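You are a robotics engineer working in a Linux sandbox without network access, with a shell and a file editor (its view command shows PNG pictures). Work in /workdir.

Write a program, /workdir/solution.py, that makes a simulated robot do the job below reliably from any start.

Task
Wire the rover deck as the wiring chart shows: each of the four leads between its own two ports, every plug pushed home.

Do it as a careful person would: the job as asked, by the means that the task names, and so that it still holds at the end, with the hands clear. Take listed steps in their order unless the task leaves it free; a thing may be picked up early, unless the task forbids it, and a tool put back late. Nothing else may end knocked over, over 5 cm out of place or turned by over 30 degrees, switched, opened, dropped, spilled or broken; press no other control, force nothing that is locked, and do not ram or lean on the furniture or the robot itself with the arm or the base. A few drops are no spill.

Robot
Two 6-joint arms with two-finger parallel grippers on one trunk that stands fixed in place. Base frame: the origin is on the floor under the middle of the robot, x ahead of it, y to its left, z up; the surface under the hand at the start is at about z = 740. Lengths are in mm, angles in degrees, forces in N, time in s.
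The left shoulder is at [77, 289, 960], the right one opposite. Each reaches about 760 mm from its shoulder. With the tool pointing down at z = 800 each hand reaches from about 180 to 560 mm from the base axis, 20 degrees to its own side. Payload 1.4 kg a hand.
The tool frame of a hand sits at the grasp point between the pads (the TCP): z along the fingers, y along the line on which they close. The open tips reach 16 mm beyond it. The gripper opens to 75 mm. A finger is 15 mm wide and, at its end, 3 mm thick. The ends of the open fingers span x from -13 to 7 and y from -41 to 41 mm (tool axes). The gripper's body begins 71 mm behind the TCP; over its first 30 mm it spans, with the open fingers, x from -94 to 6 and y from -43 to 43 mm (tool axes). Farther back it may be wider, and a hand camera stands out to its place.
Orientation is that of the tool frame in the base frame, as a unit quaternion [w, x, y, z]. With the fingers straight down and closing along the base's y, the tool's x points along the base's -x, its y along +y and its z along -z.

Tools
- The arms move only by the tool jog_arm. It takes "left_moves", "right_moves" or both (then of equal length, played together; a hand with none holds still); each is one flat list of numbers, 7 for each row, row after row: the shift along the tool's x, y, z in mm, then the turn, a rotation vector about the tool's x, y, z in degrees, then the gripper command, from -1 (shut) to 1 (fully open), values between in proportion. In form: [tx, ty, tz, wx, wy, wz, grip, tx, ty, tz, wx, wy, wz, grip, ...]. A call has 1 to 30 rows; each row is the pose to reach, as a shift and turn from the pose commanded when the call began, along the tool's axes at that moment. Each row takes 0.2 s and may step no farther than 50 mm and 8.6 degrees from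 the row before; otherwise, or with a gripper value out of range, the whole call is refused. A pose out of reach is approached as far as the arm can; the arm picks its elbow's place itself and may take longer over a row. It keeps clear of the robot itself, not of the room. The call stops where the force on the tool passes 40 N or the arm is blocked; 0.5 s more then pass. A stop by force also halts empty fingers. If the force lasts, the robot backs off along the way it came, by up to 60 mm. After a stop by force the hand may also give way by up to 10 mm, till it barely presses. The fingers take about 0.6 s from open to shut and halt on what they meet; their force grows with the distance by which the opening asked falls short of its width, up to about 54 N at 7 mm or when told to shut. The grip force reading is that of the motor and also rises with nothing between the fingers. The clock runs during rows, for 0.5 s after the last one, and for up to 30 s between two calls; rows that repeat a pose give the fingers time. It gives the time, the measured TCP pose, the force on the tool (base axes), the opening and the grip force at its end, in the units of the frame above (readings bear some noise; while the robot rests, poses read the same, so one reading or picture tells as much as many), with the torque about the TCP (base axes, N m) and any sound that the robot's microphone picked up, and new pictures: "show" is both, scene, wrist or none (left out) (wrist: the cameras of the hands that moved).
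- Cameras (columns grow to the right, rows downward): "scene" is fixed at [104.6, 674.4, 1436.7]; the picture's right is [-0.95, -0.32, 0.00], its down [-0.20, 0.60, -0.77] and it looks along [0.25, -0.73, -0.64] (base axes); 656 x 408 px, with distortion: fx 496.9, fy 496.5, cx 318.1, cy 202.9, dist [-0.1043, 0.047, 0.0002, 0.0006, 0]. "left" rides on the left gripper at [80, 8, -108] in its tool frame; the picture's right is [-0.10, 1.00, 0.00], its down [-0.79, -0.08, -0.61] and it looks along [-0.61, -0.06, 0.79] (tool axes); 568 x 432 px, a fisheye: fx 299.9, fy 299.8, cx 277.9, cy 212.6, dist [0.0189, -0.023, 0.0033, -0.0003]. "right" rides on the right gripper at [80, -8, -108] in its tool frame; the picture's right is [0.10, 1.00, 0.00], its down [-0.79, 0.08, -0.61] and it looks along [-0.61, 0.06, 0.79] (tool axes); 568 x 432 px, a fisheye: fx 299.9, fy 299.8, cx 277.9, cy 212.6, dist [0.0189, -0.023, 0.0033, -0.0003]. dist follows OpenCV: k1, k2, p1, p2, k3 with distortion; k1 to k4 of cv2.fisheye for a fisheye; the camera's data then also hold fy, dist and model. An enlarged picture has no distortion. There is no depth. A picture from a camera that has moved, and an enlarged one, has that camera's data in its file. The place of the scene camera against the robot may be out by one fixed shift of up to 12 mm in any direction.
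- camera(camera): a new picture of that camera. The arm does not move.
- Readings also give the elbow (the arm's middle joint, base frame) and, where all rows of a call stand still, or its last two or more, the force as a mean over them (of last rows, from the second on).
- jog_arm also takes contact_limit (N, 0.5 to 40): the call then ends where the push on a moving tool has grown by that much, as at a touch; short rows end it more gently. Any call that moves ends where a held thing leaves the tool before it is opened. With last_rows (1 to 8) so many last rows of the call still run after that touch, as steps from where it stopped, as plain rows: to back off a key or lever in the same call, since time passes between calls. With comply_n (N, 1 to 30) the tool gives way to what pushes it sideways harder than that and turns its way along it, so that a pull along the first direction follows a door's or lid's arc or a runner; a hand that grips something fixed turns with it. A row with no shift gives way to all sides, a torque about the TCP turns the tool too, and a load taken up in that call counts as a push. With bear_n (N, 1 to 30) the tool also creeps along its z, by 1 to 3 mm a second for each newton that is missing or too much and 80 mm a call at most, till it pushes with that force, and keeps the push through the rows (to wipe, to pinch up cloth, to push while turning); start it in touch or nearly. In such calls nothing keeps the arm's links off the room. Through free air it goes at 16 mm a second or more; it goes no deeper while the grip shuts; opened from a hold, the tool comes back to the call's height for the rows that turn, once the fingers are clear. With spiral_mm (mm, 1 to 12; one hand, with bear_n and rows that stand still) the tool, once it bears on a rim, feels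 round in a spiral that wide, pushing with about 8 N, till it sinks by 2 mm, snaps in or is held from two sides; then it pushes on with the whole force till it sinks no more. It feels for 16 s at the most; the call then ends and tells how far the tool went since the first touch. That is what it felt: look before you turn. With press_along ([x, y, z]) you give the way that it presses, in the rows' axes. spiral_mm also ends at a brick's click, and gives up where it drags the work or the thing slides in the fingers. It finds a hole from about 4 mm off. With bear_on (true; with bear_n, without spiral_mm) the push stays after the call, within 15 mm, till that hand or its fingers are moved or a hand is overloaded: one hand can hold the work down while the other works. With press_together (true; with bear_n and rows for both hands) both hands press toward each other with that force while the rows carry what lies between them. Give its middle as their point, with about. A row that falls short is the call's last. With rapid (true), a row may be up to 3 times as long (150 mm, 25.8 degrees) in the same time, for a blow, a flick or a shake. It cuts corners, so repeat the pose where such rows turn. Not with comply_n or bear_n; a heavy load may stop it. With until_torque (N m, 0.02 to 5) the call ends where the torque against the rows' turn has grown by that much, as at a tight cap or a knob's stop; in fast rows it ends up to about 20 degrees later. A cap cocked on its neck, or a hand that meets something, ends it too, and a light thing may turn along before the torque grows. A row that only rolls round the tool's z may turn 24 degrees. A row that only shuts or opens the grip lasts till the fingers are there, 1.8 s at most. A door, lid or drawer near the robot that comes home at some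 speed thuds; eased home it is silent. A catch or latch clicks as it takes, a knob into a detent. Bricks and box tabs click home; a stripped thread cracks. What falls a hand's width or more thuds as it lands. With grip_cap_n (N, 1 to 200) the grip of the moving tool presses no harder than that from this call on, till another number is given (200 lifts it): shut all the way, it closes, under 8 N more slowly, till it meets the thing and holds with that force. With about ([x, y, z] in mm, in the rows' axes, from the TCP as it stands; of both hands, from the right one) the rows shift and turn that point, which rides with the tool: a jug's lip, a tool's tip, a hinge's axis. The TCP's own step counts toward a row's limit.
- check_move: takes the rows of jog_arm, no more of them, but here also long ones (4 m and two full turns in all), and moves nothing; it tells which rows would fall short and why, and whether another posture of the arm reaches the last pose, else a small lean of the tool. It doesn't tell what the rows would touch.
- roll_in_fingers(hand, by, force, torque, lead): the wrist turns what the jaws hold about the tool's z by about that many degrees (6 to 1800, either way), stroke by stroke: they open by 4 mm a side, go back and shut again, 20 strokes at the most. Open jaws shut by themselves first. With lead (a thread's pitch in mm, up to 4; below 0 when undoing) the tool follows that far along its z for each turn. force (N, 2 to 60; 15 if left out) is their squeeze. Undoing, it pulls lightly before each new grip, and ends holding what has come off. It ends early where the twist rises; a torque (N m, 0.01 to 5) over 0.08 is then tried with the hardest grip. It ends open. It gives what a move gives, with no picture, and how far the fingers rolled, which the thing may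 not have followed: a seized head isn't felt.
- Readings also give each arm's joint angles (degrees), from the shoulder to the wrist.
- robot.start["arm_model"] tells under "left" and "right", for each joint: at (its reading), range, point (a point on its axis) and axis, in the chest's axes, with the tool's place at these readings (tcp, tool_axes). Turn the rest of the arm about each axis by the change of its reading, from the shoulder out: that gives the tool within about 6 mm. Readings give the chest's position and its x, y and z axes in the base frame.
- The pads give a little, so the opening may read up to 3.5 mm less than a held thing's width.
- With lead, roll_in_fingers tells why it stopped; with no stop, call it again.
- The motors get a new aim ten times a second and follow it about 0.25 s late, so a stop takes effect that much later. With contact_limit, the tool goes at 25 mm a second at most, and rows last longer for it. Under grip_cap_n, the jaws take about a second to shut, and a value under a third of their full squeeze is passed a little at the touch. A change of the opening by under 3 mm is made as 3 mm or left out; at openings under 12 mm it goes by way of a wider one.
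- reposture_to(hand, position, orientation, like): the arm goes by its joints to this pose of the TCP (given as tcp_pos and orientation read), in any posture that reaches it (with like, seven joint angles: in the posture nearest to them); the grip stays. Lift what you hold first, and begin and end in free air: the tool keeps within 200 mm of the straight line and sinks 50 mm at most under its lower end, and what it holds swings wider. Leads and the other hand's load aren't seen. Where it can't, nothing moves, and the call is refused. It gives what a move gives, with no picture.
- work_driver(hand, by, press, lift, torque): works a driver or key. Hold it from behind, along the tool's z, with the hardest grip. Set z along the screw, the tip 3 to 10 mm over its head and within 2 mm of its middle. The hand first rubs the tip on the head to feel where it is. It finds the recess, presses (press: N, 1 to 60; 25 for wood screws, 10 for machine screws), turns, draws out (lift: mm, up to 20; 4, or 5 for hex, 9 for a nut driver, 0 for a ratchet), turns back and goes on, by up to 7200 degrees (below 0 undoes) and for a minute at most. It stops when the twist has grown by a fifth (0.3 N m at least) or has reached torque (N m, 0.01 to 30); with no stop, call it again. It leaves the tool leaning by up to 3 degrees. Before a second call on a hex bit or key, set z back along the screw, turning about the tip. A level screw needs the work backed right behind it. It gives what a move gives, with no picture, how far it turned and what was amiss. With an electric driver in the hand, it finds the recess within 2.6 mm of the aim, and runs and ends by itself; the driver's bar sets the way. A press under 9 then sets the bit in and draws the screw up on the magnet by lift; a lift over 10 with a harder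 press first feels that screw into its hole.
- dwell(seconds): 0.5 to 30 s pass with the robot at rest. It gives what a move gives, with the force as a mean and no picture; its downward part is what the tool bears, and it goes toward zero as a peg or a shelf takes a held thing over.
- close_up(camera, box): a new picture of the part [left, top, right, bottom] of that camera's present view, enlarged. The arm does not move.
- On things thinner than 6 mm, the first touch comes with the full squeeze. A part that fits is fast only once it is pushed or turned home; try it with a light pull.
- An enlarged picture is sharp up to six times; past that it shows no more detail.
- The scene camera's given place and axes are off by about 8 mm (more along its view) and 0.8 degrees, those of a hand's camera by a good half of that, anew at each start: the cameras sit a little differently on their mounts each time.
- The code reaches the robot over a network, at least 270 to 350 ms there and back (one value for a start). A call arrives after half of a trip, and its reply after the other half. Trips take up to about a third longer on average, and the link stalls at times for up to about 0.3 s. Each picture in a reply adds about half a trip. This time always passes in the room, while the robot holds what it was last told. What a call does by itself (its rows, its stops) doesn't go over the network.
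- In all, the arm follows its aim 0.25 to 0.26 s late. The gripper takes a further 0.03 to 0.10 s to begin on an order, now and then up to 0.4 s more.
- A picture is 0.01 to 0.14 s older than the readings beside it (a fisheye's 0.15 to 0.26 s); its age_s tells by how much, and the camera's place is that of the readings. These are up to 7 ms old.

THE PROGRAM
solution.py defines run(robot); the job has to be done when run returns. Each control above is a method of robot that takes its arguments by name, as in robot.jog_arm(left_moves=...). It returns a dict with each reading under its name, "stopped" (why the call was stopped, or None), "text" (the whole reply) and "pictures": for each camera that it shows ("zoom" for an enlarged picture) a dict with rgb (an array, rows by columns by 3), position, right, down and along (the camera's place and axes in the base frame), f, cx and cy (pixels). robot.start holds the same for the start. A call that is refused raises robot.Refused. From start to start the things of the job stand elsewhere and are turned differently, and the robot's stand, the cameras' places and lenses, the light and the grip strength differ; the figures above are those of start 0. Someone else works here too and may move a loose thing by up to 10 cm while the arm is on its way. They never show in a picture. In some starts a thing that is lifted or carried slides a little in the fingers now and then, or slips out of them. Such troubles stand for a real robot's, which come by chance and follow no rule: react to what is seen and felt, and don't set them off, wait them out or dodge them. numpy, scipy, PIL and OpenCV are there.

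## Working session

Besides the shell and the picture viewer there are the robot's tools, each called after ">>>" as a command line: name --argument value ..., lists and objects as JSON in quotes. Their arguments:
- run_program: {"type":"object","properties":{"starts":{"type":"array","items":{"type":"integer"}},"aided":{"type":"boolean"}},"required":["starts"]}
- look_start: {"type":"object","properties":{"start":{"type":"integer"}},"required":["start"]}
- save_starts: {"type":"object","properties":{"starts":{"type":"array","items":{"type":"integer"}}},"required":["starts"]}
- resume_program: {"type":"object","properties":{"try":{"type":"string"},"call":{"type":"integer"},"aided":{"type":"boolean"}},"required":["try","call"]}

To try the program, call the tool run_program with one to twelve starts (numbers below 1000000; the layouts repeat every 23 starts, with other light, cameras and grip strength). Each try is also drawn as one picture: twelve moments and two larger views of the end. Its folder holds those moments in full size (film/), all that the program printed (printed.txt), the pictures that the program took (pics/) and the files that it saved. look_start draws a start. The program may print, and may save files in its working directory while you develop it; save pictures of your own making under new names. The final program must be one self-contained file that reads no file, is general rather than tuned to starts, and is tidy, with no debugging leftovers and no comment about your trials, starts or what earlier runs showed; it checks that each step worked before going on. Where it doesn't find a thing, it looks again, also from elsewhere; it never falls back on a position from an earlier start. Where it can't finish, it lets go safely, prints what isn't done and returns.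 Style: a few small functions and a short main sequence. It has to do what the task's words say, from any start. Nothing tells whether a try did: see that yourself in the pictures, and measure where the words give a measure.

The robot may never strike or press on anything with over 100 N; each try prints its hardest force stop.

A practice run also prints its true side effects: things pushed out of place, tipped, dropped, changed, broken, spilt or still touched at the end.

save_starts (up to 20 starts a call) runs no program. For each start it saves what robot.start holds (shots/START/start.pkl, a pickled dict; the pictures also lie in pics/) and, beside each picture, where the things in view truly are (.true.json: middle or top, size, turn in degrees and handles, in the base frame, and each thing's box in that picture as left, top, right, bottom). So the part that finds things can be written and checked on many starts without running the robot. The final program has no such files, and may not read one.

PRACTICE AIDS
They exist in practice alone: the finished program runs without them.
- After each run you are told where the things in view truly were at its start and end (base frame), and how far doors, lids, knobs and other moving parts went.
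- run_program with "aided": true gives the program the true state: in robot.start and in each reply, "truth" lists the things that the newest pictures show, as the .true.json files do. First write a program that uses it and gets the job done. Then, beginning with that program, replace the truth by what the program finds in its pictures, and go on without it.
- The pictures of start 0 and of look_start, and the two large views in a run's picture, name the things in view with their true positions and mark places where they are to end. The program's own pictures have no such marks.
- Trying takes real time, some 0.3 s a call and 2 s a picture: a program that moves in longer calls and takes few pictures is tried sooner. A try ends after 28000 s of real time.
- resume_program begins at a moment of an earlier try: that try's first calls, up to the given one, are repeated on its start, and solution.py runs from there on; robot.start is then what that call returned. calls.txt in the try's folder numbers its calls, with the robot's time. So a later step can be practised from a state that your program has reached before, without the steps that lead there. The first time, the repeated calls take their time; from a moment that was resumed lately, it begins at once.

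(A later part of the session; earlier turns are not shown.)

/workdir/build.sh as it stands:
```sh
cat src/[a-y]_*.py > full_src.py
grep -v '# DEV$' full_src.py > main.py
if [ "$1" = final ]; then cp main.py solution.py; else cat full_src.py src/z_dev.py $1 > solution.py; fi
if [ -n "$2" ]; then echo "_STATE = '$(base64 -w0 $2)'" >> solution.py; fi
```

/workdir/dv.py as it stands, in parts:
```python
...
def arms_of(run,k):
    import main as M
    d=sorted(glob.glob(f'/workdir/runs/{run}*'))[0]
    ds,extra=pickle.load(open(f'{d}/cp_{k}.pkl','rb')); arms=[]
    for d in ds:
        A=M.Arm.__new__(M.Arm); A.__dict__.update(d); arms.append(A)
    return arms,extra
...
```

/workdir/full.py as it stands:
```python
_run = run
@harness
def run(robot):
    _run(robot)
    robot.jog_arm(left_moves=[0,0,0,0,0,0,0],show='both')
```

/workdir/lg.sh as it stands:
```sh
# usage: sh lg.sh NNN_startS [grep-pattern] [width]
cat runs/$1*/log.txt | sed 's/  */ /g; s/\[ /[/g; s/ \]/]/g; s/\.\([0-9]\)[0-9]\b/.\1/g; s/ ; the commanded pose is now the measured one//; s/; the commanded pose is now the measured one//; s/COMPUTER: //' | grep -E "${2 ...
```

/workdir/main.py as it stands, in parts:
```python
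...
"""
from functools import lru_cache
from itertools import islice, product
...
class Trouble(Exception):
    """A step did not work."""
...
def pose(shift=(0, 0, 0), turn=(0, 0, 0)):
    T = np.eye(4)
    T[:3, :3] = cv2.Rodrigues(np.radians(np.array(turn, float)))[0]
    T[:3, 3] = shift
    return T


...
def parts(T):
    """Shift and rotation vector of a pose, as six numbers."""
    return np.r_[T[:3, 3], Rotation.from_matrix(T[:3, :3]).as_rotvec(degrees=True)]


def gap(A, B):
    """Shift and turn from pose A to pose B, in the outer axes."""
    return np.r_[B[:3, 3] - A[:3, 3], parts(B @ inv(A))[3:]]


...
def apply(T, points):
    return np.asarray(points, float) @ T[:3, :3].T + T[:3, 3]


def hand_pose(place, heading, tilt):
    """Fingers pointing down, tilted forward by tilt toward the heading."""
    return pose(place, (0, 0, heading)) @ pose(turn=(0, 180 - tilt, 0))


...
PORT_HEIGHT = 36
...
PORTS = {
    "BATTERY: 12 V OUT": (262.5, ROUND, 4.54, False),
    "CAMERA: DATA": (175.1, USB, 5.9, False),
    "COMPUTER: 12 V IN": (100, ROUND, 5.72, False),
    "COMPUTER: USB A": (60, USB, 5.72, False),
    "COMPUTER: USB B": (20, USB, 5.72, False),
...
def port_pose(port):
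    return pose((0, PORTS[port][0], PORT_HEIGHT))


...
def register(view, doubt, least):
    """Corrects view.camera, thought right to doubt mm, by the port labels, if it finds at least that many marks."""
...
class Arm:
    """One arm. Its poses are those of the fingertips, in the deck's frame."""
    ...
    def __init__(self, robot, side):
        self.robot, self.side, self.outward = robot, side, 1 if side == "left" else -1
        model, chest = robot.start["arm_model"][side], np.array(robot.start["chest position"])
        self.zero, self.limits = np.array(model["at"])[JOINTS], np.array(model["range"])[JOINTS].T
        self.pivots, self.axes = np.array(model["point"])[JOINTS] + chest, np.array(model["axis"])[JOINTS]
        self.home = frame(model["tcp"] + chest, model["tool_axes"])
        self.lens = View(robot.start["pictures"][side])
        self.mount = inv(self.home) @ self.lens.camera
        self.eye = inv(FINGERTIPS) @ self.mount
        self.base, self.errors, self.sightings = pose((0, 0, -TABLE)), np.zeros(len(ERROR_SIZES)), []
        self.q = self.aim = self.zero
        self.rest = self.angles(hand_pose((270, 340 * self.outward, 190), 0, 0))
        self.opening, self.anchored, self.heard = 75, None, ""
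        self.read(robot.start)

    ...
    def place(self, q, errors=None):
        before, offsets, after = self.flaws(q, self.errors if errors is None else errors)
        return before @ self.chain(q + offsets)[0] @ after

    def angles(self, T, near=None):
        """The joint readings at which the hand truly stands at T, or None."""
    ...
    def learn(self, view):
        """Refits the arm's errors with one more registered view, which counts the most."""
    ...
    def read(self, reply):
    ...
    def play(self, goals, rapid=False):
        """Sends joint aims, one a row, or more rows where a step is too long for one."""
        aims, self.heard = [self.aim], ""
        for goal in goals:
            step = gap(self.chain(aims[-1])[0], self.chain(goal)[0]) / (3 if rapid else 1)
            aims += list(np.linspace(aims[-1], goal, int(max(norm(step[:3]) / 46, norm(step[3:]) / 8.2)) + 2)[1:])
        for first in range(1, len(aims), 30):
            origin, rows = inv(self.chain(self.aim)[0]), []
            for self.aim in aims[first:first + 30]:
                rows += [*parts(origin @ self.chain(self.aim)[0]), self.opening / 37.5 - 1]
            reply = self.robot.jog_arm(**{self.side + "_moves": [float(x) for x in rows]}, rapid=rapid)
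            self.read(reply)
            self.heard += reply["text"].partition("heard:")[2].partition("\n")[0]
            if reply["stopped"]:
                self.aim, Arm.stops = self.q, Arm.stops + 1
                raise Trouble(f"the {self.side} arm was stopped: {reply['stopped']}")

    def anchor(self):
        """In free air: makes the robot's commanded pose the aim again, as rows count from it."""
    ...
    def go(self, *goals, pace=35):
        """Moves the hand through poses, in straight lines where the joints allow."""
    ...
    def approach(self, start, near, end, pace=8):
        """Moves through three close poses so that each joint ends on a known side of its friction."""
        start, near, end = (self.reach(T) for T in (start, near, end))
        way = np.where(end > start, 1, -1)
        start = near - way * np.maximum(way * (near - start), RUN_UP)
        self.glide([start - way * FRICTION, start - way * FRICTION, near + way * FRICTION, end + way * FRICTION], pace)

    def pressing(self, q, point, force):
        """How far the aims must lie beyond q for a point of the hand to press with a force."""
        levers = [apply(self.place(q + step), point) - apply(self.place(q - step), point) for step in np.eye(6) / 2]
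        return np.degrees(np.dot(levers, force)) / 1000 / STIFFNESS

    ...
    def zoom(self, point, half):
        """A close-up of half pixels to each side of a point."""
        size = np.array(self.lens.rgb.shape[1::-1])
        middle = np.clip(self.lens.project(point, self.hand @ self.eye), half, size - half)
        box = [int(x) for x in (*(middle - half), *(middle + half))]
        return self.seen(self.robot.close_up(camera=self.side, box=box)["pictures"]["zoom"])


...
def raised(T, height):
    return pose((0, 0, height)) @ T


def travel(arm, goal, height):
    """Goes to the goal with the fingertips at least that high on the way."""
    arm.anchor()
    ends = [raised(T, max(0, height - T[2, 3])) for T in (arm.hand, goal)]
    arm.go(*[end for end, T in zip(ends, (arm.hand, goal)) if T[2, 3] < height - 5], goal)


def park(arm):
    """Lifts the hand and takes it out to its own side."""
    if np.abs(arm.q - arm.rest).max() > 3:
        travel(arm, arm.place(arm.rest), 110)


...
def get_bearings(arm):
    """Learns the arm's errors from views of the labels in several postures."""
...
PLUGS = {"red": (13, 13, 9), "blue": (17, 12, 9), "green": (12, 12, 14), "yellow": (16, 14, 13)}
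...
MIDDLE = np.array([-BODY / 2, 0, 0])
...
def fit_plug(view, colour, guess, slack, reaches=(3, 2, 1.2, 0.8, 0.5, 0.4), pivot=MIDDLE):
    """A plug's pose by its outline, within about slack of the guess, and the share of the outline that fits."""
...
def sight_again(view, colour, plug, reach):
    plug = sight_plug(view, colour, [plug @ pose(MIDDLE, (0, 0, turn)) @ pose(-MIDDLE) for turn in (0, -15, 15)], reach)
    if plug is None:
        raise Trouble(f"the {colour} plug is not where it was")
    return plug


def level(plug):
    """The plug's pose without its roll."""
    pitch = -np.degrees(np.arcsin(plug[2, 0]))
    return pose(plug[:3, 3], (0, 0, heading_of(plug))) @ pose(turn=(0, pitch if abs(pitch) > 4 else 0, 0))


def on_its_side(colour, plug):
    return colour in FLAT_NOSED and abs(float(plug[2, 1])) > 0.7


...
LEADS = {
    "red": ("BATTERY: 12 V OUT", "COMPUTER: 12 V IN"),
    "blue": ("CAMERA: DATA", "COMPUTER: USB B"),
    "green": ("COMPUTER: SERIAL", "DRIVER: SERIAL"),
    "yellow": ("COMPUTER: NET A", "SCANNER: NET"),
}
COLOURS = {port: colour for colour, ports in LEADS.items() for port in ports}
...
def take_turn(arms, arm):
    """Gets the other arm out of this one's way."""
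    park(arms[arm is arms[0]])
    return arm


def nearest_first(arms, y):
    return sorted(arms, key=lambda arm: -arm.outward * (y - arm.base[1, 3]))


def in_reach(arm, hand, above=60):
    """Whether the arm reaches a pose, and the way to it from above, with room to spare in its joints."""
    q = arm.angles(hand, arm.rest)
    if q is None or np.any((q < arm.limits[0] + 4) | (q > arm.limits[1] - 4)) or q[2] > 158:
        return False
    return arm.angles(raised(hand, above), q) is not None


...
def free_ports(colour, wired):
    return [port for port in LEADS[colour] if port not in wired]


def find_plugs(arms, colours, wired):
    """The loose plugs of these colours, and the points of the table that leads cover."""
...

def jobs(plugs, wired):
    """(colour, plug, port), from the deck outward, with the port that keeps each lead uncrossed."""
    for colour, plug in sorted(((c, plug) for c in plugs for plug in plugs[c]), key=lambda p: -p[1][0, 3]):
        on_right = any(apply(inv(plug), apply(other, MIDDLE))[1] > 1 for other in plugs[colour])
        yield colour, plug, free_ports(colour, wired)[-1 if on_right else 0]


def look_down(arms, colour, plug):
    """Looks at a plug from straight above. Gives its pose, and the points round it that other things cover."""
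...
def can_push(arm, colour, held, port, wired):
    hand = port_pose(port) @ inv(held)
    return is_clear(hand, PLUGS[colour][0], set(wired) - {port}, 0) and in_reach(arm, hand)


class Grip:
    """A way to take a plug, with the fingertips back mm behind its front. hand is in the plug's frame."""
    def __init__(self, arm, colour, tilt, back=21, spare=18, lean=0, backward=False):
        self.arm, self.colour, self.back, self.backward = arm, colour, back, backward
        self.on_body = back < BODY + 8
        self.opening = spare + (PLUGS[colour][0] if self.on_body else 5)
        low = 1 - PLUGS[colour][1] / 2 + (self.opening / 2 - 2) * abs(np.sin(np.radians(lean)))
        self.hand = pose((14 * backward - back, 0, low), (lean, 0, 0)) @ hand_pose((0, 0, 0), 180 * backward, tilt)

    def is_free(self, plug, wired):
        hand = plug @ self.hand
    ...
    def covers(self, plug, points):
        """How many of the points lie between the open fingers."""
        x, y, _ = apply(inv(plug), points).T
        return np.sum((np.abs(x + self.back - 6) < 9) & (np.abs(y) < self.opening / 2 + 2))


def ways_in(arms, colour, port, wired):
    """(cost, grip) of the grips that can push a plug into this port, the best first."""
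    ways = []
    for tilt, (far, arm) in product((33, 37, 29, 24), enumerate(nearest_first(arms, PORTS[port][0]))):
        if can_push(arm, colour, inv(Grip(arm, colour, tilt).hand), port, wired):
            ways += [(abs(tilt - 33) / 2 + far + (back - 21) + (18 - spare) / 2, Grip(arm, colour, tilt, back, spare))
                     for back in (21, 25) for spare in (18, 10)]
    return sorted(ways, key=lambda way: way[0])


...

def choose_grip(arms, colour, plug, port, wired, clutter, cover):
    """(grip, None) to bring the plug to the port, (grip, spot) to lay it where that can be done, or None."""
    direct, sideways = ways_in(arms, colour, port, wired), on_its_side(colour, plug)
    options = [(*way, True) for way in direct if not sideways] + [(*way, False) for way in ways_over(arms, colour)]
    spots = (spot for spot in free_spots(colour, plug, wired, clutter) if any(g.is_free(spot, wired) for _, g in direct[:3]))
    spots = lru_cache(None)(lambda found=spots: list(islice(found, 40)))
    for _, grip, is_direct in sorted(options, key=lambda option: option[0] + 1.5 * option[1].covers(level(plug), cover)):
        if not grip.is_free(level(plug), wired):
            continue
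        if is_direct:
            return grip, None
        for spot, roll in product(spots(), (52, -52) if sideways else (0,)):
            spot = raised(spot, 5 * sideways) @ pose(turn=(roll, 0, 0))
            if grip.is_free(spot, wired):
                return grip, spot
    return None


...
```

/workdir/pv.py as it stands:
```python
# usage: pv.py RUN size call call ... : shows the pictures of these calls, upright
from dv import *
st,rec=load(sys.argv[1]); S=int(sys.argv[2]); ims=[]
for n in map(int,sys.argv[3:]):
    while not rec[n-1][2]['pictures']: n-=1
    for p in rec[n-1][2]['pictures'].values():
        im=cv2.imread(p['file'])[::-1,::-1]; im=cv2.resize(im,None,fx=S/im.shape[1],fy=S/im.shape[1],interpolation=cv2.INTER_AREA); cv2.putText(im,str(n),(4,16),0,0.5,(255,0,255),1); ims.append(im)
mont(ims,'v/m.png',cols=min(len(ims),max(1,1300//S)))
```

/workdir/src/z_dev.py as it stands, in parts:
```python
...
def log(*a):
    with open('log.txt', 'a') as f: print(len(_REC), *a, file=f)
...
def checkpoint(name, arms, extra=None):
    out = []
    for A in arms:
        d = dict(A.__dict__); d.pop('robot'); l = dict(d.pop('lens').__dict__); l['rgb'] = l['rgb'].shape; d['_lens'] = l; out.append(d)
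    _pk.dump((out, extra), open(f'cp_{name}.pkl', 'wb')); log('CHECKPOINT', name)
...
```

```bash
cd /workdir && sh lg.sh 026 . 170 | grep -v 'push $'
```

```text
0 f [-0.0 -0.1 -0.2 -1.3 0.1 -0.] l [-0.3 0.0 0.0 0.2 1.1 -0.1] u [0. -0.3 -0.2 -0.6 0.0 -0.]
0 start [2.1 0.6 0.7] [0.1 3.1 -0.1] F [-1.8 -0.6 -5.4] q [0. 0. 0. 0. 0. 0.] 
1 fw [3.3 1.1 1.6] [0.2 2.7 -0.1] F [-3.6 0.3 0.9] q [-0. -0.1 0.1 -0.3 0.2 -0.1] 
2 left [3.4 2.4 1.3] [0.4 2.7 0.0] F [-5. -3. -0.1] q [-0.1 -0. 0.1 -0.3 0.4 -0.1] 
3 right [2.9 -3.1 1.6] [-0.0 2.6 -0.6] F [-3.9 1. 0.1] q [0.4 -0.1 0.2 -0.6 -0.1 0.] 
4 fw [3.5 1.2 1.5] [0.2 2.6 -0.1] F [-5.1 -0.9 -0.2] q [-0. -0.1 0.2 -0.5 0.2 -0.1] 
5 down [3.1 1.2 1.0] [0.2 2.8 -0.1] F [-5. -0.2 2.3] q [-0. 0. 0.1 -0.3 0.1 -0.1] 
6 fw [3.7 1.1 1.4] [0.4 2.5 -0.1] F [-4.2 -0.8 1.8] q [0.1 -0.1 0.3 -0.8 0.4 -0.1] 
7 10 [5.1 1.6 2.6] [0.4 2.3 -0.1] F [-11.5 1. -1.1] q [-0. -0.1 0.1 -0.8 0.4 -0.2] 
8 REPLY stopped in row 4 (left hand): the arm was blocked []
8 15 [2.1 0.2 0.6] [0.2 3.0 -0.2] F [1.6 -0.5 -3.9] q [0.1 -0. 0.1 -0.2 0. -0.1] 
9 REPLY stopped in row 7 (left hand): the arm was blocked []
9 20 [1.9 0.3 0.7] [0.1 3.1 -0.3] F [0.6 -0.9 -4.6] q [-0. -0. 0.1 -0.1 -0.2 -0.1] 
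10 10 [5.1 1.7 2.5] [0.2 2.4 -0.0] F [-11.1 0.7 -0.3] q [-0.1 -0.1 0. -0.6 0.2 -0.1] 
11 4 [3.4 1.0 1.7] [0.1 2.7 -0.1] F [-3.4 0.1 -0.1] q [-0.1 -0.1 0.1 -0.3 0. -0.1] 
12 reg 6
12 held 0.7 [-24.2 0.1 -3.8 0.0 144.5 -0.2] 12.0
12 at [-6.5 0.1 1.3 -0.1 3.2 -0.2] model [-5.4 0.9 2.0]
13 REPLY stopped in row 6 (left hand): the arm was blocked ['heard: snap']
13 push snap
13 42 [7.4 0.4 1.6] [0.0 1.7 0.0] F [-4.3 0.8 -1.5] q [-0. 0.2 0.3 -1.9 0.2 0.] snap
14 reg 6
14 held 0.6 [-24.2 0.0 -3.7 0.2 144.5 -0.1] 12.0
14 at [-2.0 0.2 0.9 -0.3 2.6 -0.0] model [-1.4 0.4 1.8]
14 real time 32.05085206031799 cpu 1.484498992 {'close_up': (2, 3), 'jog_arm': (12, 28)}
```

```bash
cd /workdir && sh lg.sh 025_start4 . 140 | awk '$1>=300' | grep -v ' reg ' | head -24; python3 pv.py 025_start4 400 303 305 306 309 311 313 >/dev/null
```

```text
313 cover 250 0
313 JOB yellow SCANNER: NET [-179.1 -114.9 0.4 93.0] right 45 16 [0. 160. 0.] [-201.3 -61.4 0. 75.]
316 pick [-177.5 -116.6 1.1 -15.6 12.7 92.1] hand [-2.9 1.2 29.5]
320 TROUBLE the yellow plug is not where it was
320 CHECKPOINT 8
334 cover 254 0
334 JOB yellow SCANNER: NET [-179.0 -115.0 0.3 93.0] right 45 16 [0. 160. 0.] [-201.3 -61.4 0. 75.]
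339 TROUBLE the yellow plug is not where it was
339 CHECKPOINT 9
353 cover 250 0
353 JOB yellow SCANNER: NET [-179.1 -115.0 0.3 93.0] right 45 16 [0. 160. 0.] [-201.3 -61.4 0. 75.]
358 TROUBLE the yellow plug is not where it was
358 CHECKPOINT 10
372 cover 250 0
372 JOB yellow SCANNER: NET [-179.0 -115.0 -0.1 93.1] right 45 16 [0. 160. 0.] [-201.3 -61.4 0. 75.]
375 pick [-177.5 -116.5 1.6 -15.3 13.6 92.1] hand [-2.8 0.8 29.1]
379 TROUBLE the yellow plug is not where it was
379 CHECKPOINT 11
393 cover 250 0
393 JOB yellow SCANNER: NET [-179.2 -114.9 -0.2 93.2] right 45 16 [0. 160. 0.] [-201.3 -61.4 0. 75.]
398 TROUBLE the yellow plug is not where it was
400 real time 1020.132878780365 cpu 32.747389686 {'camera': (43, 56), 'reposture_to': (7, 5), 'jog_arm': (230, 766), 'close_up': (120, 158)}
```

View /workdir/v/m.png

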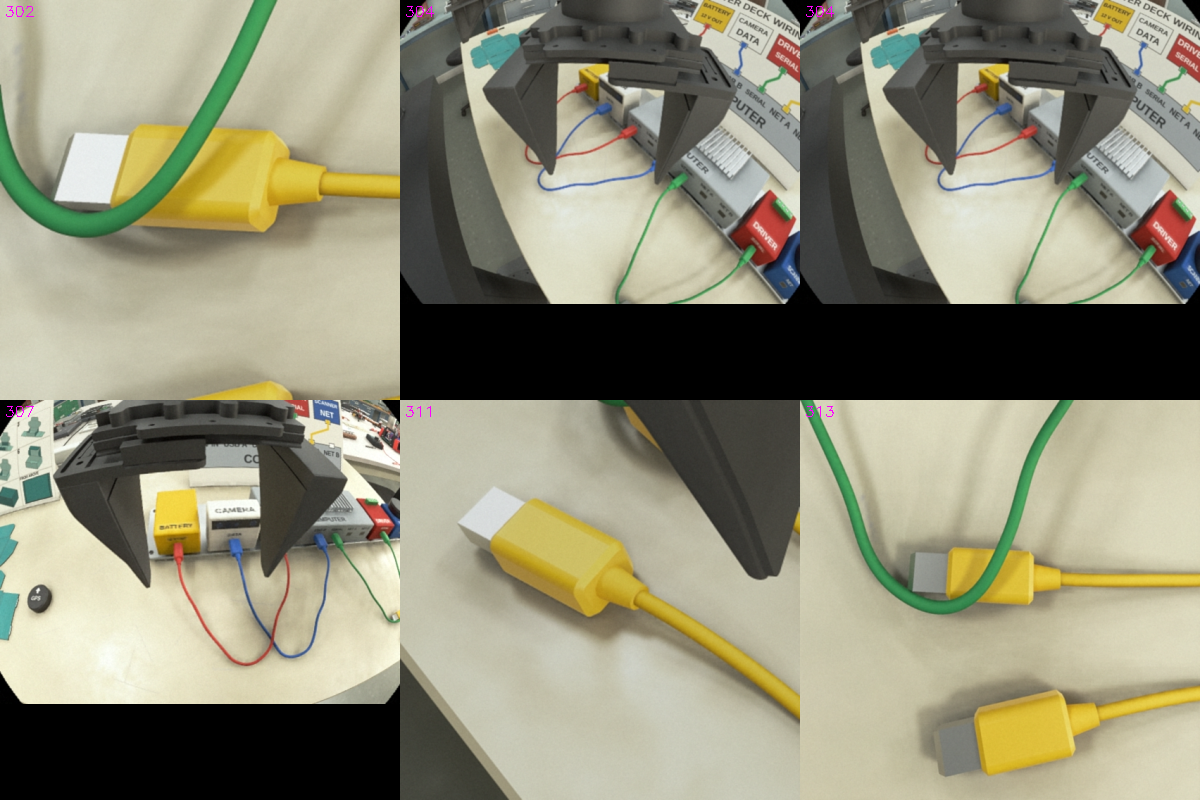

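```bash
cd /workdir && python3 pv.py 025_start4 400 316 318 336 >/dev/null; sh lg.sh 025_start4 'JOB|TROUBLE|cover|cand' 120 | head -24; sh lg.sh 025_start7 'JOB|TROUBLE|cand' 120;  sh lg.sh 025_start9 'JOB|TROUBLE|cand|real' 120
```

```text
62 cover 0 0
62 JOB blue CAMERA: DATA [-48.7 119.6 -0.2 -69.6] left 21 35 [0. 147. 0.] None
93 cover 104 0
94 JOB blue USB B [-87.6 95.0 -0.1 -40.1] right 21 35 [0. 147. 0.] None
141 cover 0 0
141 JOB green DRIVER: SERIAL [-60.5 -104.2 -2.2 119.] right 19 23 [0. 180. 0.] [-76.3 -61.4 0. 75.]
170 cover 0 0
170 JOB green DRIVER: SERIAL [-84.8 -62.1 -0.9 87.5] right 21 30 [0. 147. 0.] None
200 cover 3 0
200 JOB green SERIAL [-147.7 -71.4 1.2 93.4] right 21 30 [0. 147. 0.] None
245 cover 200 0
246 JOB red BATTERY: 12 V OUT [-157.6 14.3 0.8 -99.1] left 21 31 [0. 147. 0.] None
274 cover 0 0
275 JOB red 12 V IN [-202.2 23.5 0.1 -90.8] left 21 31 [0. 147. 0.] None
313 cover 250 0
313 JOB yellow SCANNER: NET [-179.1 -114.9 0.4 93.0] right 45 16 [0. 160. 0.] [-201.3 -61.4 0. 75.]
320 TROUBLE the yellow plug is not where it was
334 cover 254 0
334 JOB yellow SCANNER: NET [-179.0 -115.0 0.3 93.0] right 45 16 [0. 160. 0.] [-201.3 -61.4 0. 75.]
339 TROUBLE the yellow plug is not where it was
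353 cover 250 0
353 JOB yellow SCANNER: NET [-179.1 -115.0 0.3 93.0] right 45 16 [0. 160. 0.] [-201.3 -61.4 0. 75.]
358 TROUBLE the yellow plug is not where it was
372 cover 250 0
50 JOB green DRIVER: SERIAL [-20.5 -37.0 -0.3 73.7] right 19 23 [-3.8 146.5 -12.8] [-101.3 -11.4 0. 75.]
74 JOB blue CAMERA: DATA [-23.7 55.4 -1.5 -69.3] left 19 28 [3.8 146.5 12.8] [-101.3 11.4 0. -75.]
100 JOB blue CAMERA: DATA [-65.1 45.6 0.3 -35.7] left 21 35 [0. 147. 0.] None
135 JOB blue USB B [-106.1 42.6 0.6 -75.3] left 21 35 [0. 147. 0.] None
169 JOB green DRIVER: SERIAL [-62.5 -22.8 -1.1 54.0] right 21 30 [0. 147. 0.] None
199 JOB green SERIAL [-103.8 -35.3 0.0 78.9] right 21 30 [0. 147. 0.] None
230 JOB yellow SCANNER: NET [-155.9 15.9 0.2 110.1] right 21 34 [0. 147. 0.] None
263 JOB yellow NET A [-181.0 -34.6 0.6 111.1] right 21 34 [0. 147. 0.] None
295 JOB red BATTERY: 12 V OUT [-160.7 61.4 -0.7 -59.1] left 9 24 [0. 160. 0.] [-121. 39.2 0. -50.]
314 JOB red BATTERY: 12 V OUT [-126.9 42.4 1.2 -56.6] left 21 31 [0. 147. 0.] None
349 JOB red 12 V IN [-203.1 37.3 -0.2 -91.9] left 21 31 [0. 147. 0.] None
50 JOB blue CAMERA: DATA [-29.9 122.4 -0.5 -83.2] left 19 28 [2.4 159.4 13.9] [-76.3 61.4 0. -75.]
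94 JOB green DRIVER: SERIAL [-54.9 7.5 -0.1 124.1] right 19 23 [-0. 179.3 -15.6] [-126.3 -11.4 0. 75.]
126 JOB blue CAMERA: DATA [-72.5 59.9 -0.9 -75.5] left 9 28 [0. 160. 0.] [-126.3 61.4 0. -75.]
149 JOB blue CAMERA: DATA [-65.0 77.1 0.5 -50.0] left 21 35 [0. 147. 0.] None
179 JOB blue USB B [-124.0 57.8 2.9 -88.7] left 21 35 [0. 147. 0.] None
216 JOB green DRIVER: SERIAL [-95.8 -9.1 -1.2 73.1] right 21 30 [0. 147. 0.] None
251 JOB green SERIAL [-143.8 -52.2 -6.4 93.9] right 21 30 [0. 147. 0.] None
285 JOB yellow SCANNER: NET [-145.8 -130.7 0.7 51.7] right 21 34 [0. 147. 0.] None
317 JOB yellow NET A [-187.6 -102.2 0.6 74.3] right 21 34 [0. 147. 0.] None
355 JOB red BATTERY: 12 V OUT [-178.8 49.3 0.4 -110.5] left 21 31 [0. 147. 0.] None
389 JOB red 12 V IN [-214.4 67.6 0.4 -93.0] left 21 31 [0. 147. 0.] None
434 real time 1186.2173871994019 cpu 39.200886602 {'close_up': (155, 203), 'reposture_to': (12, 9), 'jog_arm': (244, 899
```

View /workdir/v/m.png

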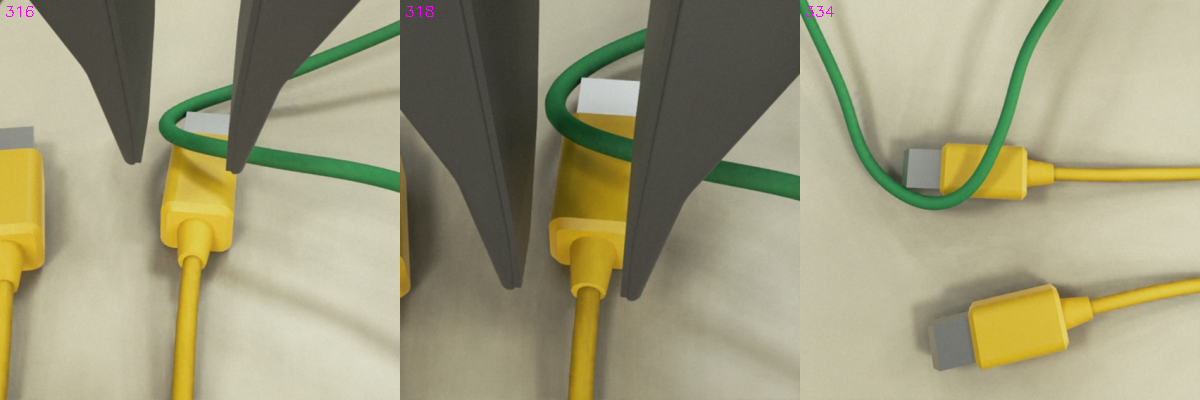

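```bash
cd /workdir && cp -r src old_src_025 && cat > src/g_work.py <<'EOF'
# ---------------------------------------------------------------- handling a plug

CARRY = 62                          # height of the fingertips on the way
HOME = -1.2                         # a plug whose body is nearer to the port face than this is home
PUSHES = (28, 38, 46, 52, 52)       # newtons aimed at, push after push


def close_on(grip, least, most):
    grip.arm.grip(0)
    grip.arm.snapped = False
    log('width', grip.arm.width)  # DEV
    if not least < grip.arm.width < most:
        raise Trouble(f"the fingers did not close on the {grip.colour} plug alone")


def pick(grip, plug, exact):
    """Takes a plug off the table; if exact, flat by its sides."""
    arm, width = grip.arm, PLUGS[grip.colour][1 if on_its_side(grip.colour, plug) else 0]
    arm.opening = grip.opening
    travel(arm, raised(level(plug) @ grip.hand, 38), 90)
    for reach, heights in ((14, (30, 18, 12)), (6, (17, 7, -0.7))):
        plug = sight_again(arm.zoom(apply(plug, MIDDLE), 55 + reach), grip.colour, plug, reach)
        log('pick', parts(plug), 'hand', gap(level(plug) @ grip.hand, arm.hand)[:3])  # DEV
        arm.approach(*[raised(level(plug) @ grip.hand, height) for height in heights])
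    log('down', gap(level(plug) @ grip.hand, arm.hand)[:3], arm.force)  # DEV
    close_on(grip, *((width - 2, width + (0.3 if exact else 1.8)) if grip.on_body else (2, 9)))
    arm.go(raised(arm.hand, CARRY - 15))


def check_hold(grip, view):
    """Finds the plug's pose in the hand anew."""
    hand = view.camera @ inv(grip.arm.eye)
    kept = fit_plug(view, grip.colour, hand @ grip.held, np.array([0.5, 0.3, 0.3, 1, 0.7, 0.7]), (0.8, 0.5, 0.4))
    moved = fit_plug(view, grip.colour, hand @ grip.held, np.array([2, 1, 2, 2, 5, 1.5]))
    plug, share = moved if moved[1] > kept[1] + 0.1 else kept
    log('held %.2f' % share, parts(inv(plug) @ hand), grip.arm.width)  # DEV
    if share < 0.4 or grip.arm.width < PLUGS[grip.colour][0] - 3:
        raise Trouble(f"the {grip.colour} plug has slipped")
    grip.held = inv(hand) @ plug


def let_go(grip):
    """Opens the fingers a little and draws them up and away."""
    grip.arm.grip(grip.opening)
    here = grip.arm.hand
    back = pose((-8, 0, 0)) if here[0, 3] > -50 and here[2, 3] > 20 else pose()
    grip.arm.go(back @ raised(here, 25), back @ back @ raised(here, 45))


def lay_down(grip, spot):
    hand = spot @ grip.hand
    travel(grip.arm, raised(hand, 15), CARRY)
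    grip.arm.approach(raised(hand, 15), raised(hand, 8), raised(hand, 1.5))


def port_view(arm, port):
    """A close-up of a port with the labels beside it."""
    y = PORTS[port][0]
    return arm.zoom((0, y - np.sign(y) * 35 * (abs(y) > 200), PORT_HEIGHT), 135)


def hover(arm, port, hand):
    """Goes over a pose of the hand at a port, and learns the arm's errors there. Gives the view."""
    for back, up in ((25, 55), (50, 60), (70, 45)):
        goal = pose((-back, 0, up)) @ hand
        travel(arm, goal, 70)
        if norm(gap(goal, arm.hand)[:3]) > 20:
            raise Trouble(f"the {arm.side} hand is held back")
        view = port_view(arm, port)
        if register(view, 9, 7):
            arm.learn(view)
            return view
    raise Trouble(f"the labels at {port} can't be read")


def at_port(grip, port):
    """Where the held plug is seen to be from its port."""
    view = port_view(grip.arm, port)
    register(view, 5, 4)
    check_hold(grip, view)
    plug = inv(port_pose(port)) @ view.camera @ inv(grip.arm.eye) @ grip.held
    log('at', parts(plug), 'model', gap(port_pose(port), grip.arm.hand @ grip.held)[:3])  # DEV
    return plug


def press(arm, aims, rapid=False):
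    """Plays rows that press on a plug; they may well end in a stop."""
    with suppress(Trouble):
        arm.play(aims, rapid)
    log('push', 'snap' * arm.snapped)  # DEV


def enter(grip, aim):
    """Slides the nose lightly down over the hole, wagging, then wiggles it in under a growing push."""
    arm, nose, hand = grip.arm, PLUGS[grip.colour][2], aim @ inv(grip.held)
    arm.approach(*[pose((-nose - room, 0, 2)) @ hand for room in (16, 6, 1.5)])
    ahead, home = (arm.reach(pose((5, 0, 0)) @ arm.hand) - arm.q) / 5, arm.reach(hand)
    forward, left, up = (arm.pressing(apply(grip.held, (nose, 0, 0)), way) for way in np.eye(3))
    wag, bob = np.resize([0, 1, 0, -1], 17), np.resize([1, 0, -1, 0], 17)
    arm.play([arm.aim + ahead * (1.5 + 7 * i / 16) + 0.8 * left * wag[i] for i in range(17)])
    rows = [arm.aim + 2 * forward] + [arm.aim + 4 * forward + i / 4 * (left * wag[i] + up * bob[i] / 2) for i in range(17)]
    rows += [arm.aim + (home - arm.aim) * min(1, i / 3) + force * forward for i, force in enumerate((8, 13, 18, 18, 18, 13, 8, 3, 0))]
    press(arm, rows)


def push_home(grip, port, forces):
    """Pushes harder and harder till the plug has snapped in. Tells whether its nose is in the hole."""
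    arm = grip.arm
    while True:
        plug, snapped = at_port(grip, port), arm.snapped
        if plug[0, 3] < 0.7 - PLUGS[grip.colour][2] or norm(plug[1:3, 3]) > (6 if snapped else 3.5):
            arm.snapped = False
            return False
        if plug[0, 3] > (-1.6 if snapped else -0.3):
            return True
        force = PUSHES[0] if snapped else next(forces, 0)
        forward, ramp = arm.pressing(grip.held[:3, 3], (1, 0, 0)), np.minimum([0, 6, 12, 18, 34, force], force)
        press(arm, [arm.aim + forward * f for f in (*ramp[1:], force, *ramp[::-1])], rapid=True)
        if snapped or not force:
            return True


def plug_in(grip, port, wired):
    """Carries the held plug to its port and pushes it home."""
    arm, nose, forces = grip.arm, PLUGS[grip.colour][2], iter(PUSHES)
    check_hold(grip, arm.zoom(apply(arm.hand @ grip.held, MIDDLE), 55))
    check_hold(grip, hover(arm, port, port_pose(port) @ inv(grip.held)))
    arm.go(pose((-nose - 25, 0, 8)) @ port_pose(port) @ inv(grip.held))
    for offset in (0, 0, 2, -2, 0):
        before = grip.held
        arm.approach(*[pose((-nose - room, 0, 0)) @ port_pose(port) @ inv(before) for room in (22, 12, 6)])
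        miss = apply(at_port(grip, port) @ inv(grip.held) @ before, (nose, 0, 0)) + [6, -offset, -0.5]
        if not can_push(arm, grip.colour, grip.held @ pose((2, 0, 0)), port, wired):
            raise Trouble(f"the {grip.colour} plug has slid in the fingers")
        enter(grip, pose(-miss) @ port_pose(port))
        if push_home(grip, port, forces):
            return
    raise Trouble(f"the {grip.colour} plug does not enter {port}")


def inspect(arms, port, wired):
    """Looks down on a port, and notes in wired where the plug in it is."""
    colour, y = COLOURS[port], PORTS[port][0]
    arm, hand = next((arm, hand) for arm in nearest_first(arms, y) for tilt in (8, 20, 33)
                     for hand in [hand_pose((0, y, 50), 0, tilt)] if in_reach(arm, pose((-25, 0, 55)) @ hand, 20))
    arm.opening = 75
    view = hover(take_turn(arms, arm), port, hand)
    fits = [fit_plug(view, colour, port_pose(port) @ pose((-out, 0, 0)), np.array([3, 0.6, 0.3, 5, 4, 4]), pivot=(out, 0, 0))
            for out in range(0, PLUGS[colour][2] + 1, 3)]
    plug, share = max(fits, key=lambda fit: fit[1])
    log('inspect', port, '%.2f' % share, gap(port_pose(port), plug))  # DEV
    wired.pop(port, None)
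    if share > 0.5:
        wired[port] = plug


def reseat(arms, port, wired):
    """Takes a plug that is part way in, and pushes it home."""
    grip = ways_in(arms, COLOURS[port], port, wired)[0][1]
    arm, hand, width = take_turn(arms, grip.arm), level(wired[port]) @ grip.hand, PLUGS[grip.colour][0]
    log('RESEAT', port)  # DEV
    arm.opening = grip.opening
    hover(arm, port, hand)
    try:
        arm.approach(raised(hand, 30), raised(hand, 12), hand)
        close_on(grip, width - 2, width + 1.8)
        grip.held = inv(arm.hand) @ wired[port]
        push_home(grip, port, iter(PUSHES))
    finally:
        let_go(grip)


def wire(grip, plug, port, spot, wired):
    """Puts the plug into the port, or lays it down on the spot."""
    arm = grip.arm
    log('JOB', grip.colour, port, parts(plug)[[0, 1, 3, 5]], arm.side, grip.back, grip.opening, parts(grip.hand)[3:], None if spot is None else parts(spot)[[0, 1, 3, 5]])  # DEV
    try:
        pick(grip, plug, exact=spot is None)
        if spot is None:
            plug_in(grip, port, wired)
        else:
            lay_down(grip, spot)
    except Trouble:
        if arm.opening == 0 and arm.width > 3 and arm.hand[2, 3] > 20:
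            arm.go(pose((-25, 0, 0)) @ arm.hand)
            lay_down(grip, level(plug))
        raise
    finally:
        let_go(grip)


def wire_next(arms, wired, tried):
    """Takes up the next loose plug, finishing a lead before it begins another."""
    colours = [c for c in LEADS if len(free_ports(c, wired)) == 1] or [c for c in LEADS if free_ports(c, wired)]
    plugs, clutter = find_plugs(arms, colours, wired)
    for colour, plug, port in jobs(plugs, wired, tried):
        plug, cover = look_down(arms, colour, plug)
        grip, spot = choose_grip(arms, colour, plug, port, wired, clutter, cover, tried_on(plug, tried))
        if grip is not None:
            log('cover', len(cover), grip.covers(level(plug), cover))  # DEV
            tried.append((plug, grip))
            take_turn(arms, grip.arm)
            try:
                return wire(grip, plug, port, spot, wired)
            finally:
                if spot is None:
                    inspect(arms, port, wired)
    raise Trouble("no loose plug can be taken")


def wire_all(arms, wired):
    troubles = 0  # DEV
    tried = []
    for turn in range(24):
        checkpoint(str(turn), arms, wired)  # DEV
        try:
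            short = [port for port, plug in wired.items() if plug[0, 3] < HOME]
            if short:
                reseat(arms, short[0], wired)
                inspect(arms, short[0], wired)
            elif len(wired) < len(COLOURS):
                wire_next(arms, wired, tried)
            else:
                for port in sorted(COLOURS, key=lambda port: PORTS[port][0]):
                    inspect(arms, port, wired)
                if len(wired) == len(COLOURS) and all(plug[0, 3] >= HOME for plug in wired.values()):
                    break
        except Trouble as trouble:
            print("Trying again:", trouble)
            log('TROUBLE', trouble)  # DEV
            troubles += 1  # DEV
            if troubles > 6: break  # DEV
    for arm in arms:
        park(arm)


def run(robot):
    arms = [Arm(robot, side) for side in ("left", "right")]
    for arm in arms:
        park(arm)
    for arm in arms:
        get_bearings(arm)
        log(arm.errors)  # DEV
    wire_all(arms, {})


EOF
python3 - <<'EOF'
def sub(p,*pairs):
    s=open(p).read()
    for a,b in pairs:
        assert a in s,(p,a); s=s.replace(a,b)
    open(p,'w').write(s)
sub('src/a_base.py',("from functools import","from contextlib import suppress\nfrom functools import"))
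sub('src/c_arm.py',('self.opening, self.anchored, self.heard = 75, None, ""','self.opening, self.anchored, self.snapped = 75, None, False'),
 ('aims, self.heard = [self.aim], ""','aims = [self.aim]'),
 ('self.heard += reply["text"].partition("heard:")[2].partition("\\n")[0]','self.snapped |= "snap" in reply["text"].partition("heard:")[2].partition("\\n")[0]'),
 ('''    def pressing(self, q, point, force):
        """How far the aims must lie beyond q for a point of the hand to press with a force."""
        levers = [apply(self.place(q + step), point) - apply(self.place(q - step), point) for step in np.eye(6) / 2]''',
 '''    def pressing(self, point, force):
        """How far the aims must lie beyond the joints for a point of the hand to press with a force."""
        levers = [apply(self.place(self.q + step) - self.place(self.q - step), point) for step in np.eye(6) / 2]'''))
sub('src/d_setup.py',('''    """Goes to the goal with the fingertips at least that high on the way."""
    arm.anchor()
    ends = [raised(T, max(0, height - T[2, 3])) for T in (arm.hand, goal)]
    arm.go(*[end for end, T in zip(ends, (arm.hand, goal)) if T[2, 3] < height - 5], goal)
''','''    """Goes to the goal with the fingertips that high on the way, or as high as the arm gets them."""
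    arm.anchor()
    way = []
    for end in (arm.hand, goal):
        above = (raised(end, up) for up in np.arange(height - end[2, 3], 5, -10))
        way += islice((T for T in above if arm.angles(T) is not None), 1)
    arm.go(*way, goal)
'''))
sub('src/f_plan.py',('''def jobs(plugs, wired):
    """(colour, plug, port), from the deck outward, with the port that keeps each lead uncrossed."""
    for colour, plug in sorted(((c, plug) for c in plugs for plug in plugs[c]), key=lambda p: -p[1][0, 3]):
''','''def tried_on(plug, tried):
    """The grips that were tried on a plug where it still lies."""
    return [grip for place, grip in tried if norm(gap(place, plug)[:2]) < 12]


def jobs(plugs, wired, tried):
    """(colour, plug, port), from the deck outward, with the port that keeps each lead uncrossed."""
    loose = [(colour, plug) for colour in plugs for plug in plugs[colour]]
    for colour, plug in sorted(loose, key=lambda job: (len(tried_on(job[1], tried)) // 2, -job[1][0, 3])):
'''),
('''        self.opening = spare + (PLUGS[colour][0] if self.on_body else 5)
''','''        self.opening = PLUGS[colour][0] + spare
'''),
('''hand_pose((0, 0, 0), 180 * backward, tilt)
''','''hand_pose((0, 0, 0), 180 * backward, tilt)
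        self.held = inv(self.hand)
'''),
('''inv(Grip(arm, colour, tilt).hand)''','''Grip(arm, colour, tilt).held'''),
('''def choose_grip(arms, colour, plug, port, wired, clutter, cover):
    """(grip, None) to bring the plug to the port, (grip, spot) to lay it where that can be done, or None."""
''','''def choose_grip(arms, colour, plug, port, wired, clutter, cover, failed):
    """(grip, None) to bring the plug to the port, (grip, spot) to lay it where that can be done, or no grip."""
    def cost(option):
        price, grip, _ = option
        repeats = sum((other.arm, other.back) == (grip.arm, grip.back) for other in failed)
        return price + 1.5 * grip.covers(level(plug), cover) + 3 * repeats ** 3

'''),
('''sorted(options, key=lambda option: option[0] + 1.5 * option[1].covers(level(plug), cover))''','sorted(options, key=cost)'),
('''                return grip, spot
    return None
''','''                return grip, spot
    return None, None
'''))
EOF
sh build.sh full.py; cat > t9.py <<'EOF'
from dv import *
from main import *
import json
arms,_=arms_of('025_start10',0)
print(arms[0].base[:3,3], arms[0].errors[:3])
for dx,dy in ((0,0),(-10,0),(-10,-160),(60,0),(60,-160),(60,60)):
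    r=[]
    b=[A.base.copy() for A in arms]
    for A in arms: A.base=pose((dx,dy,0))@A.base
    for port,c in COLOURS.items():
        w=ways_in(arms,c,port,COLOURS)
        if not w: r.append('--'); continue
        g=w[0][1]; A=g.arm; A.q=A.angles(port_pose(port)@g.hand,A.rest); f=A.pressing(g.held[:3,3],(1,0,0))
        over=np.maximum(A.limits[0]-(A.q+52*f),A.q+52*f-A.limits[1]).max()
        r.append('%s%d/%d'%(A.side[0],np.degrees(np.arcsin(g.hand[0,2])).round(),over))
    print(dx,dy,r)
    for A,B in zip(arms,b): A.base=B
EOF
python3 t9.py
```

```text
[-540.41   65.84 -740.  ] [  9.77 -15.14  -0.03]
0 0 ['l33/-23', 'l33/-45', 'l33/-33', 'r33/-43', 'r33/-39', 'r33/-19', 'r33/-33', 'r33/-16']
-10 0 ['l33/-24', 'l33/-46', 'l33/-34', 'r33/-44', 'r33/-40', 'r33/-20', 'r33/-33', 'r33/-17']
-10 -160 ['l33/-23', 'l33/-24', 'l33/-21', 'l33/-33', 'l33/-39', 'r33/-42', 'l33/-46', 'r33/-28']
60 0 ['l33/-17', 'l33/-39', 'l33/-29', 'r33/-38', 'r33/-36', 'r33/-13', 'r33/-29', 'r33/-9']
60 -160 ['l33/-16', 'l33/-17', 'l33/-13', 'l33/-28', 'l33/-35', 'r33/-38', 'l33/-40', 'r33/-22']
60 60 ['l33/-25', 'r33/-35', 'l33/-40', 'r33/-33', 'r33/-25', 'r33/-10', 'r33/-19', 'r33/-12']
```

```bash
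cd /workdir && cat > sub.py <<'EOF'
def sub(p,*pairs):
    s=open(p).read()
    for a,b in pairs:
        assert a in s,(p,a); s=s.replace(a,b)
    open(p,'w').write(s)
EOF
python3 - <<'EOF'
from sub import sub
sub('src/g_work.py',('''        if plug[0, 3] > (-1.6 if snapped else -0.3):
            return True
        force = PUSHES[0] if snapped else next(forces, 0)
''','''        force = PUSHES[0] if snapped else next(forces, None)
        if force is None or plug[0, 3] > (-1.6 if snapped else -0.3):
            return True
'''),('''        if snapped or not force:
''','''        if snapped:
'''))
EOF
sh build.sh full.py; python3 -m pyflakes main.py 2>/dev/null; python3 -c "import solution"; nproc
```

```text
2
```

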